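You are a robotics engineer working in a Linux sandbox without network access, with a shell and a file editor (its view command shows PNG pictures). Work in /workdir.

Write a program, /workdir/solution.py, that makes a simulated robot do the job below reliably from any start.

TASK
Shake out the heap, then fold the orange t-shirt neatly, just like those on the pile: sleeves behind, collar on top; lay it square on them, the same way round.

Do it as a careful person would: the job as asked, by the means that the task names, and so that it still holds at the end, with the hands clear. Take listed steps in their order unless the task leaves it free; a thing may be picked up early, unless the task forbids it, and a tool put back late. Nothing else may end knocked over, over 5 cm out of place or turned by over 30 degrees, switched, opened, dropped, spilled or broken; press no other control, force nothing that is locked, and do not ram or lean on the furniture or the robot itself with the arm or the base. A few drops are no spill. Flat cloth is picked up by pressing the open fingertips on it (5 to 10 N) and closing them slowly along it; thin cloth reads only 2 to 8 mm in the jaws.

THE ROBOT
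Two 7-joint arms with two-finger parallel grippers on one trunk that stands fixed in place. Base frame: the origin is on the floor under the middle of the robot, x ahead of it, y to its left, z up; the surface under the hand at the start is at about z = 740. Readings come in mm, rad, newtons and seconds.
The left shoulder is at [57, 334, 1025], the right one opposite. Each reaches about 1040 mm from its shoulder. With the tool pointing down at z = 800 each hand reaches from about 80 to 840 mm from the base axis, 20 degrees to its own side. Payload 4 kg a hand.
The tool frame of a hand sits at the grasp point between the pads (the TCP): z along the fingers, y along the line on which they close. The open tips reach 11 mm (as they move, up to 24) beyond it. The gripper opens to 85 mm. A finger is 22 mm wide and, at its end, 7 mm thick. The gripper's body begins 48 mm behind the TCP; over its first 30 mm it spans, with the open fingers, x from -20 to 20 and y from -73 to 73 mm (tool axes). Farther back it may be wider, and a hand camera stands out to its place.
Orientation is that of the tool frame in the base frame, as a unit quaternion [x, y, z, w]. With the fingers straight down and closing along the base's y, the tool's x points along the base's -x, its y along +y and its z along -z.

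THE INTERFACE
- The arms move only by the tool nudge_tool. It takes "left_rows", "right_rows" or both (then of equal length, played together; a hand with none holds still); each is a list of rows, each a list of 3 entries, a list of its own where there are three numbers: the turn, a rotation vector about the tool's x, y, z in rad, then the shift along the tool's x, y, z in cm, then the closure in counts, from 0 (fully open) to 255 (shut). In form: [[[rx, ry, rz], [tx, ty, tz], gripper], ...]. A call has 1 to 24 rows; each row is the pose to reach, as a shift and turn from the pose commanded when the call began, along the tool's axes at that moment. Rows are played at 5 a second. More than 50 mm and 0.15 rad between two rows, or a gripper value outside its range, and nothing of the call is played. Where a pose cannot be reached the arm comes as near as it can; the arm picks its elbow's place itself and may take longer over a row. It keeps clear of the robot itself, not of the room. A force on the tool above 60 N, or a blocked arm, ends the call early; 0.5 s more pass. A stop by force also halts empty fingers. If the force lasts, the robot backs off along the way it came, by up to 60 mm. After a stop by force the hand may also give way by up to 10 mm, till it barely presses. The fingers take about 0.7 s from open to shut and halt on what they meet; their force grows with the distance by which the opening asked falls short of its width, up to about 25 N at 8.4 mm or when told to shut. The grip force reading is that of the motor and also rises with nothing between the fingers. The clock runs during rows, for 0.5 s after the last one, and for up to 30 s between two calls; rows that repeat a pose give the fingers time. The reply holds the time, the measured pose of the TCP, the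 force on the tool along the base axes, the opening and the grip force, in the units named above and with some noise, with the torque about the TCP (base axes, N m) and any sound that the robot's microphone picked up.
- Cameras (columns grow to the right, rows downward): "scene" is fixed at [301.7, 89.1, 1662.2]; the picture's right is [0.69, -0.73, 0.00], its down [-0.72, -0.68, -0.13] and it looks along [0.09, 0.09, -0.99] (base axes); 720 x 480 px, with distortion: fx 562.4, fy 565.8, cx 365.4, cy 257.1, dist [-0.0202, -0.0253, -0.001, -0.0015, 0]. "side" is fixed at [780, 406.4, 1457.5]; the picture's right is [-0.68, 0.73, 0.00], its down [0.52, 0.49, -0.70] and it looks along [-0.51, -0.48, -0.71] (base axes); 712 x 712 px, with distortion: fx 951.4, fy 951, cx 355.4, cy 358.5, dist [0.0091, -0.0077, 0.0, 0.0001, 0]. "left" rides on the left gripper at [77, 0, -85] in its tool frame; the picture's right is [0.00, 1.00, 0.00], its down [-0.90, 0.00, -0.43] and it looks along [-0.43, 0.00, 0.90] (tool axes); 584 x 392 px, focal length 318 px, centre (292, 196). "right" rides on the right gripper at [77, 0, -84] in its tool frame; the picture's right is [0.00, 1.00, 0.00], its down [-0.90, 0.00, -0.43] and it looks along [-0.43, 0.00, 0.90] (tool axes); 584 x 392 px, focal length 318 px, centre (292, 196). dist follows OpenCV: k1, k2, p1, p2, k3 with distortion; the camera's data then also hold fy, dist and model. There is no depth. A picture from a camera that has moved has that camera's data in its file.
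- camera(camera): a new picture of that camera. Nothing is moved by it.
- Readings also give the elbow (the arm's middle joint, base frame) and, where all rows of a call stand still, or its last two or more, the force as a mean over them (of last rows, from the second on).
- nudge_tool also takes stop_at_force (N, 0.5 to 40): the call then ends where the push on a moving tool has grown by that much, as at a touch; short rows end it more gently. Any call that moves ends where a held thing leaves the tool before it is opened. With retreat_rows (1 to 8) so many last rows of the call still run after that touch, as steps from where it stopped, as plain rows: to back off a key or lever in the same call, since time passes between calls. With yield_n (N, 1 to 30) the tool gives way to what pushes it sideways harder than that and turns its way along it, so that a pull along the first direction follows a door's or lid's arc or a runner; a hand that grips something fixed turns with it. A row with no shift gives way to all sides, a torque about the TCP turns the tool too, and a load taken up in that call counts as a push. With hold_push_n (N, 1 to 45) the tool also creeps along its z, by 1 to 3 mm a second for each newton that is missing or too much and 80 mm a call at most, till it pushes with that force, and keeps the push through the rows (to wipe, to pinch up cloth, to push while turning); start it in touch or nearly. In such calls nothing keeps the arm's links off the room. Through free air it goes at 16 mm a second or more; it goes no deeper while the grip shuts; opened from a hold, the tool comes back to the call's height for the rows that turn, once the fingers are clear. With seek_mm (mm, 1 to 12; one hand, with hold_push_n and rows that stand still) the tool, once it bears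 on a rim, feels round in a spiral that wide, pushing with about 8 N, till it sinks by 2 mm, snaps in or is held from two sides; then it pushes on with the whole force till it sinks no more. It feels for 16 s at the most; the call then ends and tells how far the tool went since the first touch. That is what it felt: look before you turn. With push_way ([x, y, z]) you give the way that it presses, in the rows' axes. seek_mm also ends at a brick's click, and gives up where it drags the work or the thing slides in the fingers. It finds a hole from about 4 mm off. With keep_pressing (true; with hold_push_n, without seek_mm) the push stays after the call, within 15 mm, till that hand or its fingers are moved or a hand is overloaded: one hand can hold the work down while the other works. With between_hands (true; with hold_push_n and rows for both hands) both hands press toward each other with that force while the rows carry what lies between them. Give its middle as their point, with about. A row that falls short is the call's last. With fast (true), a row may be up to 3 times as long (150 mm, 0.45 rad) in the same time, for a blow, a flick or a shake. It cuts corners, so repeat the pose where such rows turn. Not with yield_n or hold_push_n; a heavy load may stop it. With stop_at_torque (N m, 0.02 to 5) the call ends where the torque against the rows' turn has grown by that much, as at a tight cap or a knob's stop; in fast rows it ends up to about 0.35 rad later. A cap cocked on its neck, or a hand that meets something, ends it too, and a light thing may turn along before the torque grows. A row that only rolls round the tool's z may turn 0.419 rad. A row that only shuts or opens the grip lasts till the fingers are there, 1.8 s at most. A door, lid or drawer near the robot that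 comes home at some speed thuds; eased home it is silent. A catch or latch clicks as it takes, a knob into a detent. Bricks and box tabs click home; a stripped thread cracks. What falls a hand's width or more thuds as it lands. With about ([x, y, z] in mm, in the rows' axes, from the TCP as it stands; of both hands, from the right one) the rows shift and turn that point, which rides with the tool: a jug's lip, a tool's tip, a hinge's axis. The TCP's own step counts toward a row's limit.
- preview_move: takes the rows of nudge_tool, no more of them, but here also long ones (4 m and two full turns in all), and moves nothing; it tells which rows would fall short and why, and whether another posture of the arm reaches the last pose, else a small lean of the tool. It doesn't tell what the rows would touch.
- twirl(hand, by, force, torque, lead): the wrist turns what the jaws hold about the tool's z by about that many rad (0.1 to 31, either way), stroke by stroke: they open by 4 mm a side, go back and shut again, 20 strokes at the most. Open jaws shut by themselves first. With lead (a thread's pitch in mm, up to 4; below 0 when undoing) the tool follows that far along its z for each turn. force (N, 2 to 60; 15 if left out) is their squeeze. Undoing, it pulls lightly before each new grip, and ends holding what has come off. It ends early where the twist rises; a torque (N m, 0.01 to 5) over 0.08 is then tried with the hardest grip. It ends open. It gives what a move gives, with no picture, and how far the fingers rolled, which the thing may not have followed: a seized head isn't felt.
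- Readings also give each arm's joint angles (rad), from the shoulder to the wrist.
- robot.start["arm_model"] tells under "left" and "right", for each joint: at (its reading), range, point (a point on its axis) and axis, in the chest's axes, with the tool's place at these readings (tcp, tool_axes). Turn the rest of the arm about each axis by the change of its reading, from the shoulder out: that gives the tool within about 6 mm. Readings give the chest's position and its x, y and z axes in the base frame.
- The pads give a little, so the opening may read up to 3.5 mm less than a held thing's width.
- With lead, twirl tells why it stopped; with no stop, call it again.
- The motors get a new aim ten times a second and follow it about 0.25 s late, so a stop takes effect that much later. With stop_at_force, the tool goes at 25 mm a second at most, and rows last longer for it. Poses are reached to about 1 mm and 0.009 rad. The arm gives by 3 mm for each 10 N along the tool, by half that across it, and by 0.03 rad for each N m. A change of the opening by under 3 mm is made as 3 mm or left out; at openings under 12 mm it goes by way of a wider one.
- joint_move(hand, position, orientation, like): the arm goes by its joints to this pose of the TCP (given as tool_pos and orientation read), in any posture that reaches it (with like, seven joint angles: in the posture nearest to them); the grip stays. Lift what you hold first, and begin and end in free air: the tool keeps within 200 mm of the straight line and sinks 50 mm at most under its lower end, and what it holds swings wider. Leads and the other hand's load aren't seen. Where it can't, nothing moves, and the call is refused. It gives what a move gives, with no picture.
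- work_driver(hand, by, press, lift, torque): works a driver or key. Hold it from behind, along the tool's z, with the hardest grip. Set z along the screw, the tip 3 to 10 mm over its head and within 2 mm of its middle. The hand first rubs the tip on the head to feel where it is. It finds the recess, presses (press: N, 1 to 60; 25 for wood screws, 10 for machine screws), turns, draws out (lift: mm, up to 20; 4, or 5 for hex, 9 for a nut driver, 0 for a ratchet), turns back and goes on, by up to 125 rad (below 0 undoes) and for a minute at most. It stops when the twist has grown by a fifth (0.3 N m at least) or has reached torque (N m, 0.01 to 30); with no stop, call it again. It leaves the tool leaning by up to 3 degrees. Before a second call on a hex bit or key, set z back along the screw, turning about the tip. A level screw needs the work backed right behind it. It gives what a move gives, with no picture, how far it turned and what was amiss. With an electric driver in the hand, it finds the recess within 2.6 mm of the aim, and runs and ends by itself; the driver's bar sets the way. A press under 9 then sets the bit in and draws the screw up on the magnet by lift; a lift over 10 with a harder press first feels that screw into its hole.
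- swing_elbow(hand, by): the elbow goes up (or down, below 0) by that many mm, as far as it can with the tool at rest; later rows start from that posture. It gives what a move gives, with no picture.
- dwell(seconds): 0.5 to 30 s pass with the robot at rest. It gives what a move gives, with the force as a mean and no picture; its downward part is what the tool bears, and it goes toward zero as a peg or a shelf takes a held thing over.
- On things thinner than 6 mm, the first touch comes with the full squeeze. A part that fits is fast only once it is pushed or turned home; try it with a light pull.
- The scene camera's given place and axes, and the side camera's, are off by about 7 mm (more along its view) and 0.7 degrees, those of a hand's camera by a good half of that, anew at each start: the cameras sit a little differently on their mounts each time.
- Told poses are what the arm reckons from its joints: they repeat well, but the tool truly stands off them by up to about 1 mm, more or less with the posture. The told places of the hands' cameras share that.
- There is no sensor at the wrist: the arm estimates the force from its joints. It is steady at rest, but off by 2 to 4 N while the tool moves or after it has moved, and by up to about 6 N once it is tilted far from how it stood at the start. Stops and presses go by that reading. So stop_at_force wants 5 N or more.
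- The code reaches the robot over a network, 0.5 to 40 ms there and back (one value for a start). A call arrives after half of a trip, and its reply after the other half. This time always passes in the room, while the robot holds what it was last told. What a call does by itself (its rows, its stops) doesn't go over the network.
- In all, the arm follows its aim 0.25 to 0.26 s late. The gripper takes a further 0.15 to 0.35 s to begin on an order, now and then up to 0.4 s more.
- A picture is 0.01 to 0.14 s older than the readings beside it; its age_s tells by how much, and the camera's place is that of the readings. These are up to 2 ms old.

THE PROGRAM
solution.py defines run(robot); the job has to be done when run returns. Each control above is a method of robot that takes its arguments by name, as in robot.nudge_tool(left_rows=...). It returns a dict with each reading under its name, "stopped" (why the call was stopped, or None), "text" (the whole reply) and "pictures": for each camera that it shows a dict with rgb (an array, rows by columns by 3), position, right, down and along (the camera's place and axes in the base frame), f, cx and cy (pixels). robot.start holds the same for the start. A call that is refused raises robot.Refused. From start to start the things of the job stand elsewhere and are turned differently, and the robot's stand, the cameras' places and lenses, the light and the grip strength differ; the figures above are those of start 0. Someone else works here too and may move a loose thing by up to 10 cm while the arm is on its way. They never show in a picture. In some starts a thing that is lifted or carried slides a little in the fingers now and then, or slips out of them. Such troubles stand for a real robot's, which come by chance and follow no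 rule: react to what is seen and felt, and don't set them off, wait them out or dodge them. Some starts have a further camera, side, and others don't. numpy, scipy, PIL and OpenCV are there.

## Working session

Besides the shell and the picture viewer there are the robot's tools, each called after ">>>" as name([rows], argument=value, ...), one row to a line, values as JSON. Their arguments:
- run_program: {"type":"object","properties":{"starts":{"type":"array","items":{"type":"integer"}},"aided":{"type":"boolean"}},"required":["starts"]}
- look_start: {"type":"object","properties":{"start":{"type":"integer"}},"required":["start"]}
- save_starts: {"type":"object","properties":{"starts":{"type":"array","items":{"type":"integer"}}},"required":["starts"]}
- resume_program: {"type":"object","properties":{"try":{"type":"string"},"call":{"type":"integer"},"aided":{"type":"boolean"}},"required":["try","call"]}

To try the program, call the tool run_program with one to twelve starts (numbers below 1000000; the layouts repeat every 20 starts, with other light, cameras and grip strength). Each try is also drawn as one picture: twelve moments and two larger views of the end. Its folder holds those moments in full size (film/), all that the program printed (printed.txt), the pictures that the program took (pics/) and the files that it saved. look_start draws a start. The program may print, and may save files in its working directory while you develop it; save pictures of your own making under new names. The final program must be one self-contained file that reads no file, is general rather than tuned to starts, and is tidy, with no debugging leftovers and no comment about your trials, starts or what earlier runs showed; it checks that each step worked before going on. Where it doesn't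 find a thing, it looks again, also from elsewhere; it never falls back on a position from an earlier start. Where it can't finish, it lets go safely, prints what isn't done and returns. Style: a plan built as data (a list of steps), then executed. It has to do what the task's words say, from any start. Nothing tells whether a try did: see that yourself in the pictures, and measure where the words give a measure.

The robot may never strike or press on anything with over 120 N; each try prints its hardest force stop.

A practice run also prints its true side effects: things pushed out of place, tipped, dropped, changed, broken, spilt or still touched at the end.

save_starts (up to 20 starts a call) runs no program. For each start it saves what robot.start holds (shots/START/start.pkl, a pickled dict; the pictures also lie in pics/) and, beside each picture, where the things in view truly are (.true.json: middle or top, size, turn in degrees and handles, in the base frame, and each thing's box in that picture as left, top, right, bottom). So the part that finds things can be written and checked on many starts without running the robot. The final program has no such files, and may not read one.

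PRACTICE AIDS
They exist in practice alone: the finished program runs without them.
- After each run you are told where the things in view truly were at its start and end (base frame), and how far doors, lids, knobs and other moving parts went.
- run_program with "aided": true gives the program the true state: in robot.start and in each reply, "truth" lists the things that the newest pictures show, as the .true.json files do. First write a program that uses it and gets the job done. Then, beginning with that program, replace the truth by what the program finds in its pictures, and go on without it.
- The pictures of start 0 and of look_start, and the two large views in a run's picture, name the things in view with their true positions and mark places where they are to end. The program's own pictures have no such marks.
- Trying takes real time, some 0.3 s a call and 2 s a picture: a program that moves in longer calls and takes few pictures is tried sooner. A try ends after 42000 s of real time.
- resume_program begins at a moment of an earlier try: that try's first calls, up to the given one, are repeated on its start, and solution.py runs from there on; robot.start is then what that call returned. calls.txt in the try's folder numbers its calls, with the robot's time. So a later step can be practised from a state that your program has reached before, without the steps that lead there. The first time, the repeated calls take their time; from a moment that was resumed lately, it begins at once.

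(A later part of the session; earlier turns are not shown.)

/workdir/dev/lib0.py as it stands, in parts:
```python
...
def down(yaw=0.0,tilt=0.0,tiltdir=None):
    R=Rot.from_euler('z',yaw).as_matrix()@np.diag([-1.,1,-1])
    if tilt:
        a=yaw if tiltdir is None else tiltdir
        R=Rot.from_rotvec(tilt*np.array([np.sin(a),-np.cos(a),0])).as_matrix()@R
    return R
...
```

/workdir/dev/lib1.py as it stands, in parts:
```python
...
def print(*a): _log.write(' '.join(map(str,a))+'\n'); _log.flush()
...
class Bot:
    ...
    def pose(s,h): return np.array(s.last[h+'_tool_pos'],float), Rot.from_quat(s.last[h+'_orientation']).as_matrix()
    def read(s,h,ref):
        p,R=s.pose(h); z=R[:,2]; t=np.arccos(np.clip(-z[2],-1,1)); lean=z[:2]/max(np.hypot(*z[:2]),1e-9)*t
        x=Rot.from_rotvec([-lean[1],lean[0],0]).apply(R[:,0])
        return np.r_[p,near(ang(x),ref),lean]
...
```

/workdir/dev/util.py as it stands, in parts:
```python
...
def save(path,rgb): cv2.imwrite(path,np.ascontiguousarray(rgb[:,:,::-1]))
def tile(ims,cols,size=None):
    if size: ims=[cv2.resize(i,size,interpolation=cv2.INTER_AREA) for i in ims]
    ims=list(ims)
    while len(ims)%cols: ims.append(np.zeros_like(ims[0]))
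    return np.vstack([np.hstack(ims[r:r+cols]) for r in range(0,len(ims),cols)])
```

```bash
cd /workdir; python -c "
import pickle,numpy as np
for i in range(20):
    s=pickle.load(open(f'shots/{i}/start.pkl','rb'))
    print(i,np.round(s['left_tool_pos']),np.round(s['right_tool_pos']),s['left_joint angles'],s['right_joint angles'],np.round(s['chest position']),list(s['pictures']))
print(s['arm_model']['left'].keys() if isinstance(s['arm_model']['left'],dict) else s['arm_model']['left'])
print(s['arm_model']['left'])
"; python - <<'E'
import sys; sys.path.insert(0,'/workdir/dev')
from util import *
fs=sorted(glob.glob('/workdir/runs/004_start*/pics/*right.png'))
fs=[f for f in fs if '000_' not in f]
print(fs)
save('/workdir/view/a.png',tile([cv2.imread(f)[:,:,::-1] for f in fs[:12]],4,(438,294)))
E
```

```text
0 [ 530.  321. 1017.] [ 447. -106. 1106.] [-0.668, 0.853, -1.492, 1.407, 0.852, 1.62, 2.412] [0.267, 0.351, -0.387, 1.265, 0.129, 1.552, 2.506] [  -0.    0. 1025.] ['scene', 'right', 'left', 'side']
1 [ 460.  291. 1058.] [ 373.  -48. 1047.] [-0.754, 0.654, -1.522, 1.531, 0.653, 1.573, 2.384] [0.609, 0.286, -0.162, 1.522, 0.047, 1.337, 2.367] [   0.   -0. 1025.] ['scene', 'right', 'left', 'side']
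2 [ 484.  399. 1034.] [ 447. -109. 1064.] [0.562, 0.435, 1.087, 1.559, -0.389, 1.384, -2.581] [0.208, 0.367, -0.459, 1.391, 0.162, 1.422, 2.478] [  -0.   -0. 1025.] ['scene', 'right', 'left', 'side']
3 [ 473.  267. 1026.] [ 528. -128. 1021.] [-0.642, 0.616, -1.339, 1.562, 0.6, 1.443, 2.41] [0.031, 0.592, -0.688, 1.257, 0.367, 1.417, 2.456] [   0.   -0. 1025.] ['scene', 'right', 'left', 'side']
4 [ 439.  482. 1045.] [ 375.  -19. 1070.] [0.077, 0.269, 0.609, 1.587, -0.157, 1.335, -2.592] [0.787, 0.318, 0.019, 1.396, -0.005, 1.429, 2.374] [  -0.   -0. 1025.] ['scene', 'right', 'left', 'side']
5 [ 452.  -84. 1052.] [ 427. -459. 1089.] [0.644, 0.686, -0.396, 0.899, 0.248, 1.595, 2.19] [0.497, 0.276, 1.117, 1.539, -0.248, 1.48, -2.515] [  -0.   -0. 1025.] ['scene', 'right', 'left', 'side']
6 [ 543.  -28. 1095.] [ 421. -465. 1108.] [0.585, 0.796, -0.208, 0.511, 0.154, 1.841, 2.452] [0.476, 0.248, 1.1, 1.496, -0.22, 1.531, -2.52] [  -0.   -0. 1025.] ['scene', 'right', 'left', 'side']
7 [ 455.  -69. 1057.] [ 394. -488. 1111.] [0.808, 0.625, 0.042, 0.944, -0.024, 1.573, 2.368] [0.093, 0.138, 0.637, 1.524, -0.082, 1.506, -2.597] [  -0.   -0. 1025.] ['scene', 'right', 'left', 'side']
8 [ 418.  192. 1107.] [ 429. -167. 1108.] [-0.463, 0.365, -1.196, 1.452, 0.339, 1.55, 2.426] [-0.07, 0.274, -0.66, 1.398, 0.168, 1.525, 2.562] [   0.   -0. 1025.] ['scene', 'right', 'left', 'side']
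9 [ 454.  -77. 1107.] [ 432. -455. 1093.] [0.78, 0.658, -0.052, 0.728, 0.031, 1.754, 2.327] [0.546, 0.305, 1.196, 1.524, -0.284, 1.501, -2.492] [  -0.   -0. 1025.] ['scene', 'right', 'left', 'side']
10 [ 437.  141. 1067.] [ 403. -223. 1100.] [-0.019, 0.344, -0.686, 1.456, 0.216, 1.419, 2.471] [-0.644, 0.302, -1.255, 1.543, 0.288, 1.501, 2.525] [  -0.   -0. 1025.] ['scene', 'right', 'left', 'side']
11 [ 487.  324. 1013.] [ 449. -100. 1085.] [-0.585, 0.452, -0.89, 1.566, 0.36, 1.299, 2.787] [0.269, 0.368, -0.405, 1.309, 0.145, 1.494, 2.482] [  -0.   -0. 1024.] ['scene', 'right', 'left', 'side']
12 [ 419.  544. 1075.] [ 376.    8. 1049.] [-0.11, 0.272, 0.581, 1.484, -0.15, 1.429, -2.445] [0.815, 0.374, 0.002, 1.382, 0.0, 1.386, 2.327] [   0.   -0. 1025.] ['scene', 'right', 'left', 'side']
13 [ 440.  131. 1045.] [ 507. -197. 1019.] [0.005, 0.374, -0.681, 1.491, 0.236, 1.36, 2.442] [-0.307, 0.597, -1.033, 1.421, 0.51, 1.407, 2.414] [  -0.    0. 1025.] ['scene', 'right', 'left', 'side']
14 [ 373.  -43. 1010.] [ 278. -366. 1089.] [0.949, 0.452, 0.126, 1.389, -0.056, 1.302, 2.32] [-1.442, -0.382, -0.801, 1.888, -0.272, 1.527, -2.45] [  -0.   -0. 1025.] ['scene', 'right', 'left', 'side']
15 [ 453.  -79. 1063.] [ 445. -507. 1068.] [0.824, 0.644, 0.047, 0.888, -0.028, 1.609, 2.354] [0.11, 0.314, 0.761, 1.487, -0.218, 1.426, -2.484] [   0.    0. 1025.] ['scene', 'right', 'left', 'side']
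16 [ 433.  155. 1103.] [ 430. -162. 1069.] [0.143, 0.262, -0.396, 1.395, 0.099, 1.506, 2.608] [-0.089, 0.302, -0.696, 1.499, 0.195, 1.41, 2.527] [  -0.    0. 1025.] ['scene', 'right', 'left', 'side']
17 [ 376.  -17. 1005.] [ 414. -471. 1111.] [0.689, 0.428, -0.211, 1.457, 0.093, 1.267, 2.232] [0.461, 0.23, 1.087, 1.499, -0.202, 1.534, -2.519] [  -0.    0. 1025.] ['scene', 'right', 'left', 'side']
18 [ 416.  475. 1090.] [ 373.   45. 1075.] [0.138, 0.185, 0.653, 1.543, -0.112, 1.452, -2.621] [0.876, 0.429, 0.005, 1.215, -0.002, 1.496, 2.271] [  -0.   -0. 1025.] ['scene', 'right', 'left', 'side']
19 [ 484.  246. 1019.] [ 508. -193. 1054.] [-0.461, 0.511, -1.03, 1.534, 0.443, 1.349, 2.531] [-0.25, 0.541, -0.942, 1.33, 0.431, 1.48, 2.482] [  -0.   -0. 1025.] ['scene', 'right', 'left', 'side']
dict_keys(['at', 'range', 'point', 'axis', 'slides', 'tcp', 'tool_axes'])
{'at': [-0.46112, 0.51086, -1.02992, 1.53449, 0.44401, 1.34862, 2.53143], 'range': [[-3.05433, 3.05433], [-2.19911, 2.19911], [-3.05433, 3.05433], [0.03491, 2.53073], [-3.05433, 3.05433], [-2.04204, 2.04204], [-3.05433, 3.05433]], 'point': [[60.0, 330.0, -128.4], [57.6, 334.8, 0.0], [146.9, 386.3, 183.5], [236.2, 427.0, 369.7], [399.9, 305.3, 326.6], [484.5, 245.9, 303.3], [484.4, 245.7, 135.8]], 'axis': [[0.0, 0.0, -1.0], [-0.445, 0.8955, 0.0], [0.4379, 0.2176, 0.8723], [0.4406, 0.7938, -0.4192], [0.7991, -0.5596, -0.2198], [0.5736, 0.8191, -0.0002], [0.0003, -0.0004, -1.0]], 'slides': [False, False, False, False, False, False, False], 'tcp': [484.5, 245.6, -6.2], 'tool_axes': [[-1.0, 0.0007, -0.0003], [0.0007, 1.0, -0.0004], [0.0003, -0.0004, -1.0]]}
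['/workdir/runs/004_start0/pics/014_right.png', '/workdir/runs/004_start10/pics/024_right.png', '/workdir/runs/004_start11/pics/013_right.png', '/workdir/runs/004_start12/pics/014_right.png', '/workdir/runs/004_start13/pics/024_right.png', '/workdir/runs/004_start14/pics/023_right.png', '/workdir/runs/004_start19/pics/024_right.png', '/workdir/runs/004_start2/pics/014_right.png', '/workdir/runs/004_start3/pics/014_right.png', '/workdir/runs/004_start4/pics/014_right.png', '/workdir/runs/004_start9/pics/024_right.png']
```

View /workdir/view/a.png

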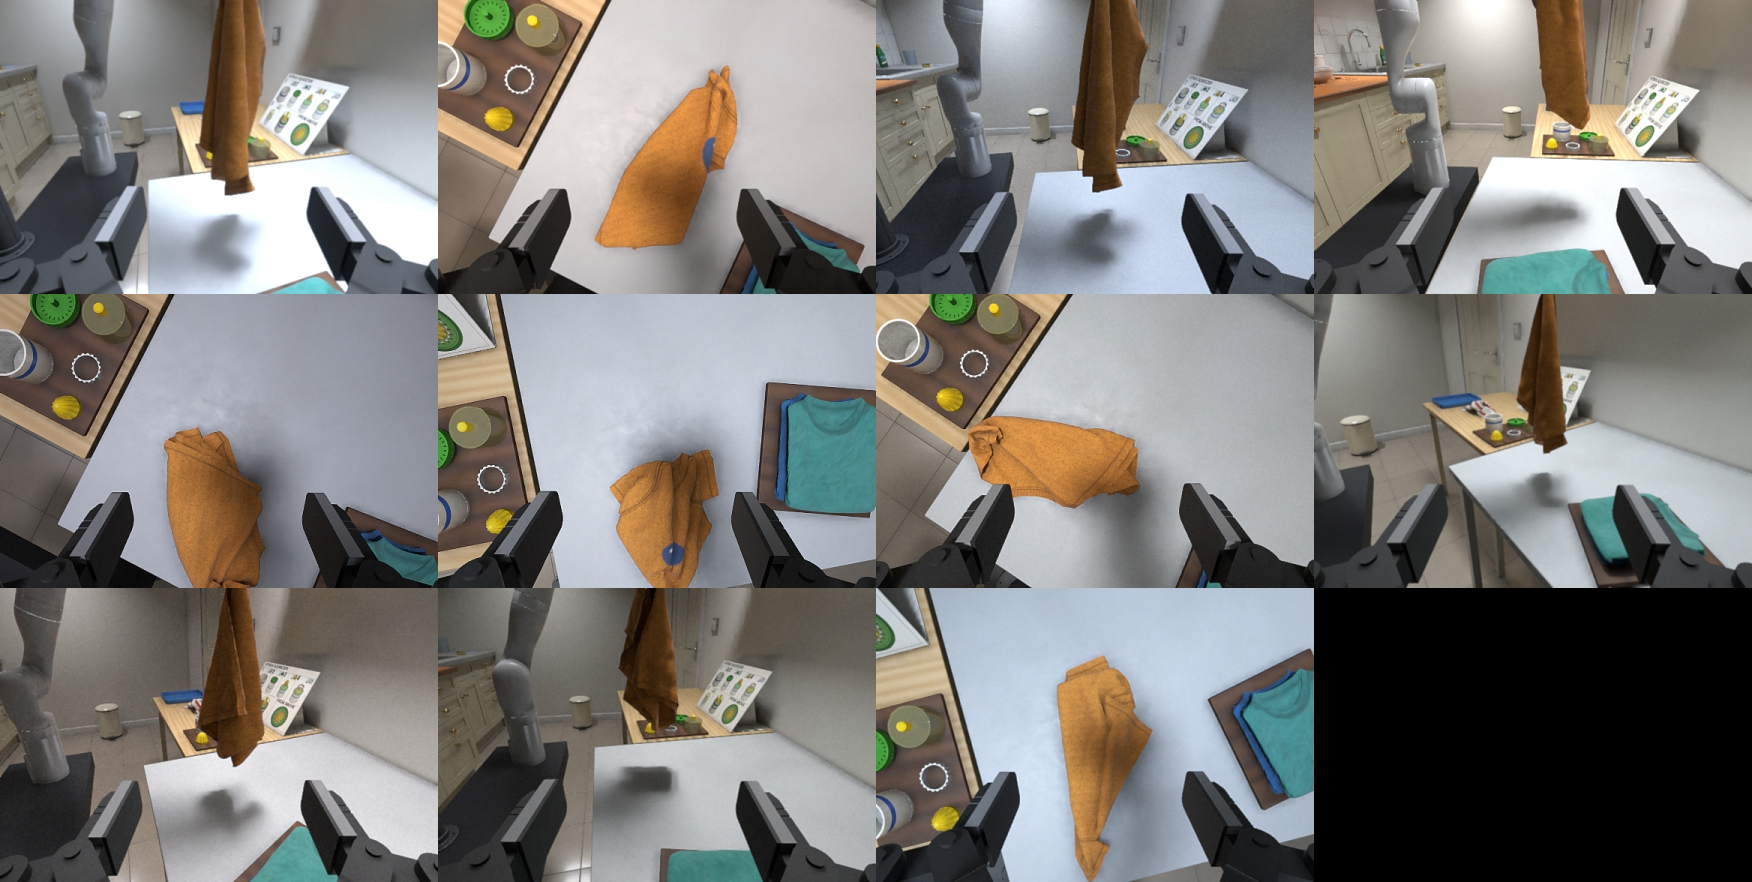

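```bash
mkdir -p /workdir/src; cd /workdir; cat > src/a_geo.py <<'E'
import cv2
import numpy as np
from scipy import ndimage
from scipy.spatial.transform import Rotation

# ---------------------------------------------------------------- geometry
# A hand's pose is [x, y, z, yaw, lean_x, lean_y, opening]: the place of the
# fingertips, the bearing of the camera's side and the lean of the fingers away
# from straight down. The jaws close across the yaw.

TABLE = 740.0
HANDS = ("left", "right")
SIDE = {"left": 1, "right": -1}
OTHER = {"left": "right", "right": "left"}
SHOULDER = {hand: np.array([60.0, 330.0 * SIDE[hand], 1025.0]) for hand in HANDS}
UPPER_ARM, FOREARM, WRIST = 420.8, 314.3, 309.4
JOINT_LIMITS = np.array([3.05, 2.2, 3.05, 2.53, 3.05, 2.04, 3.05])
OPEN = 85.0
UP = np.array([0.0, 0.0, 1.0])


def norm(v):
    return np.linalg.norm(v, axis=-1)


def unit(v):
    return v / np.maximum(norm(v), 1e-9)[..., None]


def heading(angle):
    return np.stack([np.cos(angle), np.sin(angle)], -1)


def bearing(v):
    return np.arctan2(v[..., 1], v[..., 0])


def wrap(angle):
    return (angle + np.pi) % (2 * np.pi) - np.pi


def place(frame, points):
    """Points given as (along, to the left of) a frame [x, y, angle], in base coordinates."""
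    frame, points = np.asarray(frame, float), np.asarray(points, float)
    return (frame[..., :2] + points[..., :1] * heading(frame[..., 2])
            + points[..., 1:2] * heading(frame[..., 2] + np.pi / 2))


def local(frame, points):
    """The inverse of place."""
    return place([0, 0, -frame[2]], np.asarray(points, float)[..., :2] - frame[:2])


def turn(axis, angle):
    """Rotation matrices about the y (1) or z (2) axis."""
    i, j = (axis + 1) % 3, (axis + 2) % 3
    matrix = np.zeros(np.shape(angle) + (3, 3))
    matrix[..., axis, axis] = 1
    matrix[..., i, i] = matrix[..., j, j] = np.cos(angle)
    matrix[..., j, i] = np.sin(angle)
    matrix[..., i, j] = -matrix[..., j, i]
    return matrix


def tool_axes(pose):
    way = bearing(pose[..., 4:6])
    return (turn(2, way) @ turn(1, -norm(pose[..., 4:6])) @ turn(2, pose[..., 3] - way)) * [1, -1, -1]


def tip_length(opening):
    """How far the fingertips reach beyond the TCP."""
    return 24.3 - 57.15 * (1 - np.sqrt(1 - ((opening / 2 - 5) / 57.15) ** 2))


def tcp_of(pose):
    return pose[..., :3] - tool_axes(pose)[..., 2] * tip_length(pose[..., 6:7])


def posture(hand, pose, swivel):
    """Joint angles, elbow and spare reach at these poses, the elbow swung out by swivel."""
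    axes, shoulder, side = tool_axes(pose), SHOULDER[hand], SIDE[hand]
    wrist = tcp_of(pose) - WRIST * axes[..., 2]
    span, line = norm(wrist - shoulder), unit(wrist - shoulder)
    above = unit(UP - line * line[..., 2:])
    swivel = np.asarray(swivel, float)[..., None]
    bend = above * np.cos(swivel) + side * np.cross(above, line) * np.sin(swivel)
    cosine = np.clip((UPPER_ARM**2 + span**2 - FOREARM**2) / (2 * UPPER_ARM * span), -1, 1)[..., None]
    upper = line * cosine + bend * np.sqrt(1 - cosine**2)
    elbow = shoulder + UPPER_ARM * upper
    angles, link = [], np.eye(3)
    for way in (upper, unit(wrist - elbow), axes[..., 2]):
        way = np.einsum("...ji,...j->...i", link, way)
        angles += [bearing(way), np.arccos(np.clip(way[..., 2], -1, 1))]
        link = link @ turn(2, angles[-2]) @ turn(1, angles[-1])
    angles.append(bearing(np.einsum("...ji,...j->...i", link, -axes[..., 0])))
    joints = np.stack(angles, -1) * [-side, 1, side, 1, side, 1, side]
    return joints, elbow, UPPER_ARM + FOREARM - span


def strain(joints, spare):
    """0 for an easy posture, 1 or more for one that is too near a limit."""
    room = (JOINT_LIMITS - np.abs(joints)).min(-1)
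    return np.maximum(np.maximum((0.5 - room) / 0.35, (60 - spare) / 45), 0)


TOOL_BALLS = np.array([[0, 0, 5, 20], [0, 0, -30, 32], [0, 30, -65, 36], [0, -30, -65, 36],
                       [70, 0, -100, 36], [0, 0, -120, 48], [0, 0, -180, 50], [0, 0, -245, 50]], float)
BALL_RADII = np.r_[TOOL_BALLS[:, 3], np.full(9, 55.0), np.full(3, 62.0)]


def arm_balls(hand, tcp, axes, elbow):
    """The middles of the balls that enclose an arm, from the fingers to the foot."""
    shoulder, wrist = SHOULDER[hand], tcp - WRIST * axes[..., 2]
    balls = [tcp + axes @ ball[:3] for ball in TOOL_BALLS]
    balls += [wrist + (elbow - wrist) * part for part in (0, 0.25, 0.5, 0.75)]
    balls += [elbow + (shoulder - elbow) * part for part in (0, 0.2, 0.4, 0.6, 0.8)]
    balls += [shoulder - UP * drop for drop in (0, 70, 140)]
    return np.stack(np.broadcast_arrays(*balls), -2)


def arm_gap(left, right):
    """The free distance between two arms' balls."""
    gaps = norm(left[..., :, None, :] - right[..., None, :, :]) - BALL_RADII[:, None] - BALL_RADII
    return gaps.min((-1, -2))
E
cat > /tmp/t.py <<'E'
import pickle,sys
exec(open('/workdir/src/a_geo.py').read())
sys.path.insert(0,'/workdir/dev')
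import os; os.chdir('/tmp')
ns={}
exec(open('/workdir/dev/lib1.py').read()+open('/workdir/dev/lib1b.py').read(),ns)
rng=np.random.default_rng(0)
for k in range(4):
    q=np.r_[rng.uniform(350,600),rng.uniform(-200,200),rng.uniform(750,1100),rng.uniform(-1.5,1.5),rng.uniform(-.4,.4,2),30]
    h=HANDS[k%2]
    q2=q.copy(); q2[:3]=tcp_of(q)
    print(np.abs(tool_axes(q)-ns['rot_of'](q)).max(), posture(h,q,0.4)[0].round(3), ns['ik'](h,q2,0.4)[0].round(3))
import json,glob
for i in range(20):
    for f in glob.glob(f'/workdir/shots/{i}/pics/*.true.json'):
        for t in json.load(open(f))['things']:
            if 'board' in t['name']: z=t['foot_top_z']
    print(i,z,end='; ')
E
python /tmp/t.py
```

```text
2.498001805406602e-16 [ 0.783  1.115 -0.447  1.007  0.808  1.348  0.122] [ 0.783  1.115 -0.447  1.007  0.808  1.348  0.122]
1.1102230246251565e-16 [ 0.851  0.985 -0.461  0.709  0.778  1.761  0.185] [ 0.851  0.985 -0.461  0.709  0.778  1.761  0.185]
1.1102230246251565e-16 [ 0.873  1.07  -0.417  0.203  0.643  1.736  0.076] [ 0.873  1.07  -0.417  0.203  0.643  1.736  0.076]
1.6653345369377348e-16 [ 0.268  0.736 -0.611  1.967  0.895  0.515 -2.624] [ 0.268  0.736 -0.611  1.967  0.895  0.515 -2.624]
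0 [740.0, 752.0]; 1 [740.0, 752.0]; 2 [740.0, 752.0]; 3 [740.0, 752.0]; 4 [740.0, 752.0]; 5 [740.0, 752.0]; 6 [740.0, 752.0]; 7 [740.0, 752.0]; 8 [740.0, 752.0]; 9 [740.0, 752.0]; 10 [740.0, 752.0]; 11 [740.0, 752.0]; 12 [740.0, 752.0]; 13 [740.0, 752.0]; 14 [740.0, 752.0]; 15 [740.0, 752.0]; 16 [740.0, 752.0]; 17 [740.0, 752.0]; 18 [740.0, 752.0]; 19 [740.0, 752.0]; 
```

```bash
cd /workdir; cat > /tmp/c.py <<'E'
import sys; sys.path.insert(0,'/workdir/dev')
from util import *
ims=[]
for i in range(20):
    s=pickle.load(open(f'/workdir/shots/{i}/start.pkl','rb'))
    for c in ('scene',):
        im=s['pictures'][c]['rgb']; f=cv2.GaussianBlur(im,(0,0),1).astype(float)+2
        R,G,B=f[...,0],f[...,1],f[...,2]
        m=(B/R<0.5)&(G/R<0.85)&(G/R>0.45)&(G>B*1.2)&(R>50)
        o=im.copy(); o[m]=(255,0,255)
        ims.append(o)
        t=[t for t in json.load(open(f'/workdir/shots/{i}/pics/000_{c}.true.json'))['things'] if 'orange' in t['name']]
        if t:
            x0,y0,x1,y1=np.maximum(t[0]['box'],0); mm=m[y0:y1,x0:x1]
            print(i,np.percentile((B/R)[y0:y1,x0:x1][mm],[5,50,95]).round(2),np.percentile((G/R)[y0:y1,x0:x1][mm],[5,50,95]).round(2),np.median(R[y0:y1,x0:x1][mm]))
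save('/workdir/view/a.png',tile(ims,5,(360,240)))
E
python /tmp/c.py
```

```text
0 [0.38 0.41 0.47] [0.69 0.71 0.73] 222.0
1 [0.38 0.4  0.47] [0.69 0.72 0.73] 163.0
2 [0.34 0.38 0.46] [0.67 0.71 0.74] 195.0
3 [0.32 0.35 0.42] [0.63 0.67 0.7 ] 235.0
4 [0.33 0.36 0.42] [0.67 0.7  0.72] 217.0
5 [0.3  0.35 0.42] [0.63 0.67 0.7 ] 180.0
6 [0.33 0.36 0.43] [0.63 0.68 0.7 ] 227.0
7 [0.28 0.33 0.41] [0.61 0.66 0.69] 166.0
8 [0.34 0.36 0.43] [0.65 0.67 0.69] 201.0
9 [0.37 0.39 0.46] [0.68 0.7  0.72] 231.0
10 [0.36 0.38 0.44] [0.69 0.71 0.72] 203.0
11 [0.3  0.36 0.44] [0.62 0.67 0.7 ] 195.0
12 [0.28 0.33 0.41] [0.61 0.66 0.68] 186.0
13 [0.3  0.35 0.43] [0.61 0.66 0.69] 172.0
14 [0.36 0.38 0.45] [0.68 0.71 0.73] 201.0
15 [0.33 0.36 0.44] [0.65 0.68 0.7 ] 182.0
16 [0.37 0.39 0.46] [0.68 0.7  0.72] 210.0
17 [0.31 0.33 0.39] [0.63 0.66 0.68] 214.0
18 [0.29 0.36 0.45] [0.61 0.67 0.7 ] 165.0
19 [0.33 0.36 0.44] [0.64 0.69 0.71] 189.0
```

View /workdir/view/a.png

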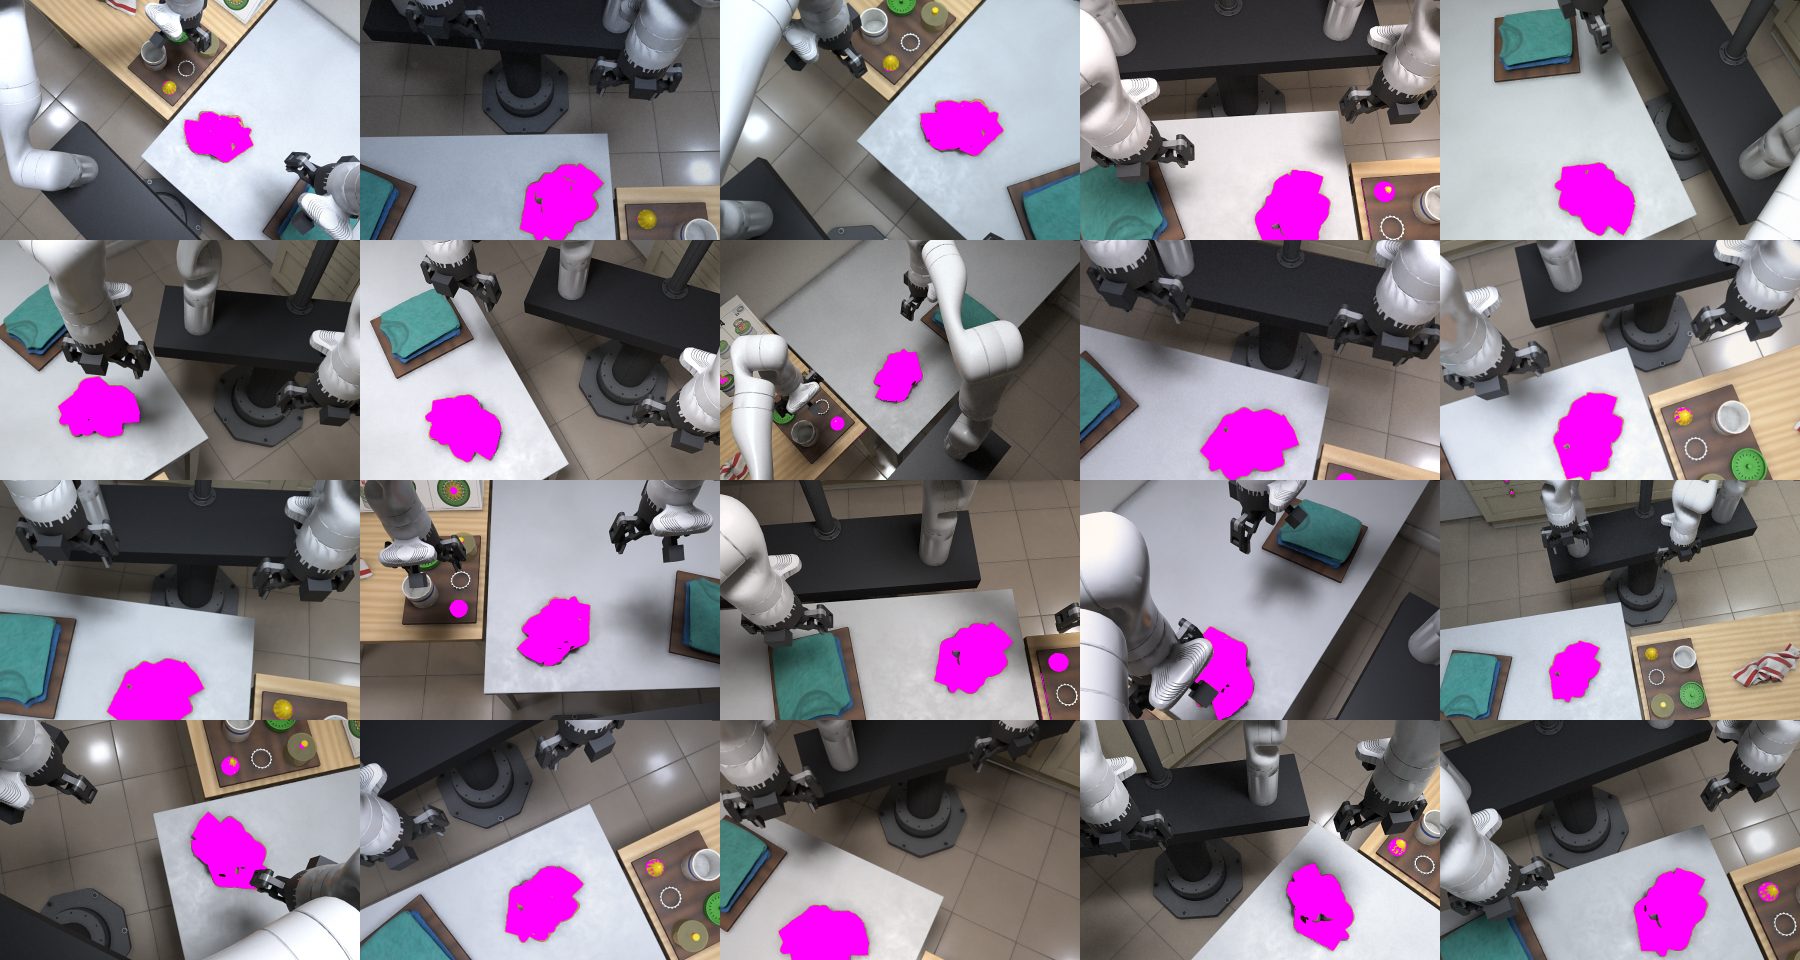

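```bash
cd /workdir; cat > src/b_arms.py <<'E'


# ------------------------------------------------------------------ motion

class Setback(Exception):
    """A step did not go as it should."""


def parked(hand):
    return np.array([380, 430 * SIDE[hand], 1080, 0, 0.3, 0, OPEN])


class Arms:
    """Moves the two hands and keeps their last readings."""

    def __init__(self, robot):
        self.robot, self.reading = robot, robot.start
        self.opening = dict.fromkeys(HANDS, OPEN)

    def read(self, hand, name):
        return np.array(self.reading[f"{hand}_{name}"], float)

    def axes(self, hand):
        return Rotation.from_quat(self.read(hand, "orientation")).as_matrix()

    def balls(self, hand):
        return arm_balls(hand, self.read(hand, "tool_pos"), self.axes(hand), self.read(hand, "elbow"))

    def pose(self, hand, near_yaw=0.0):
        axes, opening = self.axes(hand), self.opening[hand]
        lean = unit(axes[:2, 2]) * np.arccos(np.clip(-axes[2, 2], -1, 1))
        upright = Rotation.from_rotvec([-lean[1], lean[0], 0]).apply(axes[:, 0])
        tip = self.read(hand, "tool_pos") + axes[:, 2] * tip_length(opening)
        return np.r_[tip, near_yaw + wrap(bearing(upright) - near_yaw), lean, opening]

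    def rows(self, hand, poses):
        tcp, axes = self.read(hand, "tool_pos"), self.axes(hand)
        turns = Rotation.from_matrix(axes.T @ tool_axes(poses)).as_rotvec()
        shifts = (tcp_of(poses) - tcp) @ axes / 10
        closures = np.round(255 * (1 - poses[:, 6] / OPEN))
        return [[a.tolist(), b.tolist(), int(c)] for a, b, c in zip(turns, shifts, closures)]

    def move(self, paths, fast=False):
        """Takes each hand through its poses, the hands in step. Tells why it stopped, if it did."""
        paths = {hand: np.atleast_2d(path) for hand, path in paths.items()}
        paths = {hand: np.vstack([self.pose(hand, path[0, 3]), path]) for hand, path in paths.items()}
        counts = 1
        for path in paths.values():
            steps = np.diff(path, axis=0)
            turning = np.hypot(np.abs(steps[:, 3]) + 0.3 * norm(steps[:, 4:6]), norm(steps[:, 4:6]))
            needed = np.maximum(norm(np.diff(tcp_of(path), axis=0)) / 44, turning / 0.13) / (3 if fast else 1)
            counts = np.maximum(counts, np.ceil(needed).astype(int))
        marks = np.concatenate([leg + np.arange(1, n + 1) / n for leg, n in enumerate(counts)])
        for first in range(0, len(marks), 24):
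            poses = {hand: np.stack([np.interp(marks[first:first + 24], np.arange(len(path)), column)
                                     for column in path.T], -1) for hand, path in paths.items()}
            try:
                self.reading = self.robot.nudge_tool(
                    fast=fast, **{f"{hand}_rows": self.rows(hand, part) for hand, part in poses.items()})
            except self.robot.Refused as refusal:
                return f"refused: {refusal}"
            self.opening.update({hand: part[-1, 6] for hand, part in poses.items()})
            if self.reading["stopped"]:
                return self.reading["stopped"]
            if any(self.miss(hand, part[-1]) > 25 for hand, part in poses.items()):
                return "a hand fell short"
        return None

    def miss(self, hand, pose):
        """How far a hand is from a pose, a turn of 0.01 rad counting as 1 mm."""
        off = Rotation.from_matrix(self.axes(hand).T @ tool_axes(pose)).magnitude()
        return norm(self.read(hand, "tool_pos") - tcp_of(pose)) + 100 * off

    def travel(self, hand, pose, swivel=0.4, slack=60):
        """Takes an empty hand through free air to a pose, with its elbow within slack of its place."""
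        joints, elbow, _ = posture(hand, pose, swivel)

        def there():
            return self.miss(hand, pose) < 8 and norm(self.read(hand, "elbow") - elbow) < slack

        if not there() and abs(joints[6] - self.read(hand, "joint angles")[6]) < 2.0:
            self.move({hand: [pose, pose]}, fast=True)
        if not there():
            try:
                self.reading = self.robot.joint_move(
                    hand=hand, position=tcp_of(pose).tolist(), like=joints.tolist(),
                    orientation=Rotation.from_matrix(tool_axes(pose)).as_quat().tolist())
            except self.robot.Refused as refusal:
                raise Setback(f"the {hand} arm found no way: {refusal}")
        if self.opening[hand] != pose[6]:
            self.move({hand: pose})

    def park(self, hand):
        self.travel(hand, parked(hand), slack=200)
E
cat > src/c_see.py <<'E'


# ------------------------------------------------------------------ seeing
# Pictures are redrawn from above on one grid that covers the robot's reach.

CELL = 2.0
GRID = np.stack(np.meshgrid(np.arange(100, 1200, CELL), np.arange(-1050, 900, CELL), indexing="ij"), -1)
CAMERA_ON_TOOL = np.array([77.0, 0.0, -85.0])
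CAMERA_TILT = 0.445
OWN_FINGERS = [np.array([[x, side * y, z] for x in xs for y in ys for z in zs], float)
               for side in (-1, 1)
               for xs, ys, zs in (((-14, 14), (39, 58), (-40, 15)), ((-22, 22), (22, 80), (-60, -28)))]


def project(picture, points):
    """The pixels at which a picture shows these points; far outside it for those it cannot show."""
    offset = points - picture["position"]
    depth = np.maximum(offset @ picture["along"], 1.0)
    x, y = offset @ picture["right"] / depth, offset @ picture["down"] / depth
    if "dist" in picture:
        k1, k2, p1, p2, k3 = picture["dist"]
        r2 = np.minimum(x * x + y * y, 1.2)
        gain = 1 + r2 * (k1 + r2 * (k2 + r2 * k3))
        x, y = (x * gain + 2 * p1 * x * y + p2 * (r2 + 2 * x * x),
                y * gain + 2 * p2 * x * y + p1 * (r2 + 2 * y * y))
    pixels = np.stack([picture["f"] * x + picture["cx"], picture.get("fy", picture["f"]) * y + picture["cy"]], -1)
    return np.clip(pixels, -9999, 9999)


class View:
    """A picture, with the parts that the robot itself hides marked."""

    def __init__(self, picture, arms, camera):
        self.picture = {key: np.asarray(value) for key, value in picture.items()}
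        self.clear = np.ones(self.picture["rgb"].shape[:2], np.uint8)
        for hand in HANDS:
            balls = list(zip(arms.balls(hand), BALL_RADII))
            if hand == camera:
                balls = balls[len(TOOL_BALLS) + 1:]
                for box in OWN_FINGERS:
                    self.hide(arms.read(hand, "tool_pos") + box @ arms.axes(hand).T)
            else:
                balls.append((arms.read(hand, "tool_pos") - 15 * arms.axes(hand)[:, 2], 62))
            ring = heading(np.arange(12) * np.pi / 6) @ np.array([self.picture["right"], self.picture["down"]])
            for middle, radius in balls:
                if (middle - self.picture["position"]) @ self.picture["along"] > radius:
                    self.hide(middle + ring * radius * 1.3)

    def hide(self, points):
        cv2.fillConvexPoly(self.clear, cv2.convexHull(project(self.picture, points).astype(np.int32)), 0)

    def overhead(self, height=3.0, points=GRID):
        """The colours of these points at a height over the table, and which of them are in view."""
        points = np.concatenate([points, np.full(points.shape[:-1] + (1,), TABLE + height)], -1)
        pixels = project(self.picture, points).astype(np.float32)
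        colours = cv2.remap(self.picture["rgb"], pixels, None, cv2.INTER_LINEAR, borderMode=cv2.BORDER_REPLICATE)
        seen = cv2.remap(self.clear, pixels, None, cv2.INTER_NEAREST) > 0
        return colours.astype(np.float32) + 2, seen


def is_orange(colours):
    red, green, blue = np.moveaxis(colours, -1, 0)
    return (blue < 0.5 * red) & (green < 0.86 * red) & (green > 0.45 * red) & (green > 1.2 * blue) & (red > 30)


def is_teal(colours):
    red, green, blue = np.moveaxis(colours, -1, 0)
    return (red < 0.78 * green) & (blue < 1.15 * green) & (blue > 0.75 * green) & (green > 30)


def disc(radius):
    size = 2 * int(round(radius / CELL)) + 1
    return cv2.getStructuringElement(cv2.MORPH_ELLIPSE, (size, size))


def morph(mask, kind, radius):
    return cv2.morphologyEx(mask.astype(np.uint8), kind, disc(radius)) > 0


def largest(mask, least=0.0):
    """The largest connected part of a mask, its holes filled; None if it is under least mm²."""
    labels, count = ndimage.label(mask)
    sizes = np.bincount(labels.ravel(), minlength=2)[1:] * CELL**2
    return ndimage.binary_fill_holes(labels == 1 + sizes.argmax()) if count and sizes.max() >= least else None


def eye_pose(hand, target, height):
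    """A pose from which the hand's camera looks down on a place, its own fingers out of the way."""
    way = bearing(target - SHOULDER[hand][:2])
    backs = np.r_[np.arange(0.15, 1.3, 0.05), 0.05, -0.05, -0.15] * height
    lean = CAMERA_TILT + np.arctan2(np.maximum(backs - 0.15 * height, 0), height)
    poses = np.zeros((len(backs), 7))
    poses[:, :2], poses[:, 2] = target - backs[:, None] * heading(way), TABLE + height
    poses[:, 3], poses[:, 4:6], poses[:, 6] = way, lean[:, None] * heading(way), OPEN
    poses[:, :3] += tool_axes(poses) @ (UP * tip_length(OPEN) - CAMERA_ON_TOOL)
    joints, _, spare = posture(hand, poses, 0.4)
    return poses[np.argmin(np.maximum(strain(joints, spare), 0.6))]
E
cat > dev/dbg.py <<'E'


import time, pickle
_log=open('log.txt','w'); _t=[time.time()]
def print(*a): _log.write(' '.join(map(str,a))+'\n'); _log.flush()
np.set_printoptions(suppress=True,linewidth=200,precision=2)
def show(arms,tag=''):
    l=arms.reading; t=time.time(); d=t-_t[0]; _t[0]=t
    print(f'[{d:3.0f}]',tag,'t',l['time_s'],*[f"{h[0]} p{np.round(arms.pose(h)[:3]).astype(int)} F{l[h+'_ft_force']} w{l[h+'_width']}" for h in HANDS])
E
cat > dev/s1.py <<'E'
def run(robot):
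    arms=Arms(robot); views=[]
    for c,p in robot.start['pictures'].items(): views.append(View(p,arms,c))
    best=None
    for v in views:
        col,seen=v.overhead(30); m=largest(morph(is_orange(col),cv2.MORPH_OPEN,6),6000)
        if m is not None and (best is None or m.sum()>best.sum()): best=m
    heap=GRID[best].mean(0); print('heap',heap)
    for off in ((0,0),(-120,260),(220,200),(220,-250),(-120,-330)):
        hand=min(HANDS,key=lambda h:norm(heap-SHOULDER[h][:2]))
        T=place(np.r_[heap,bearing(heap)],off); T[0]=max(T[0],250)
        hand=min(HANDS,key=lambda h:norm(T-SHOULDER[h][:2]))
        arms.park(OTHER[hand]); show(arms,'parked')
        q=eye_pose(hand,T,600); arms.travel(hand,q,slack=200); show(arms,'look')
        print(hand,T,q,arms.read(hand,'joint angles'),posture(hand,q,0.4)[0])
        rep=robot.camera(camera=hand); views.append(View(rep['pictures'][hand],arms,hand))
        if 'truth' in rep: views[-1].truth=rep['truth']
    pickle.dump([v.__dict__ for v in views],open('views.pkl','wb'))
    for h in HANDS: arms.park(h)
    show(arms,'end')
E
cat src/a_geo.py src/b_arms.py src/c_see.py dev/dbg.py dev/s1.py > solution.py; python -c "import ast;ast.parse(open('solution.py').read())"
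```

```text
(no output)
```

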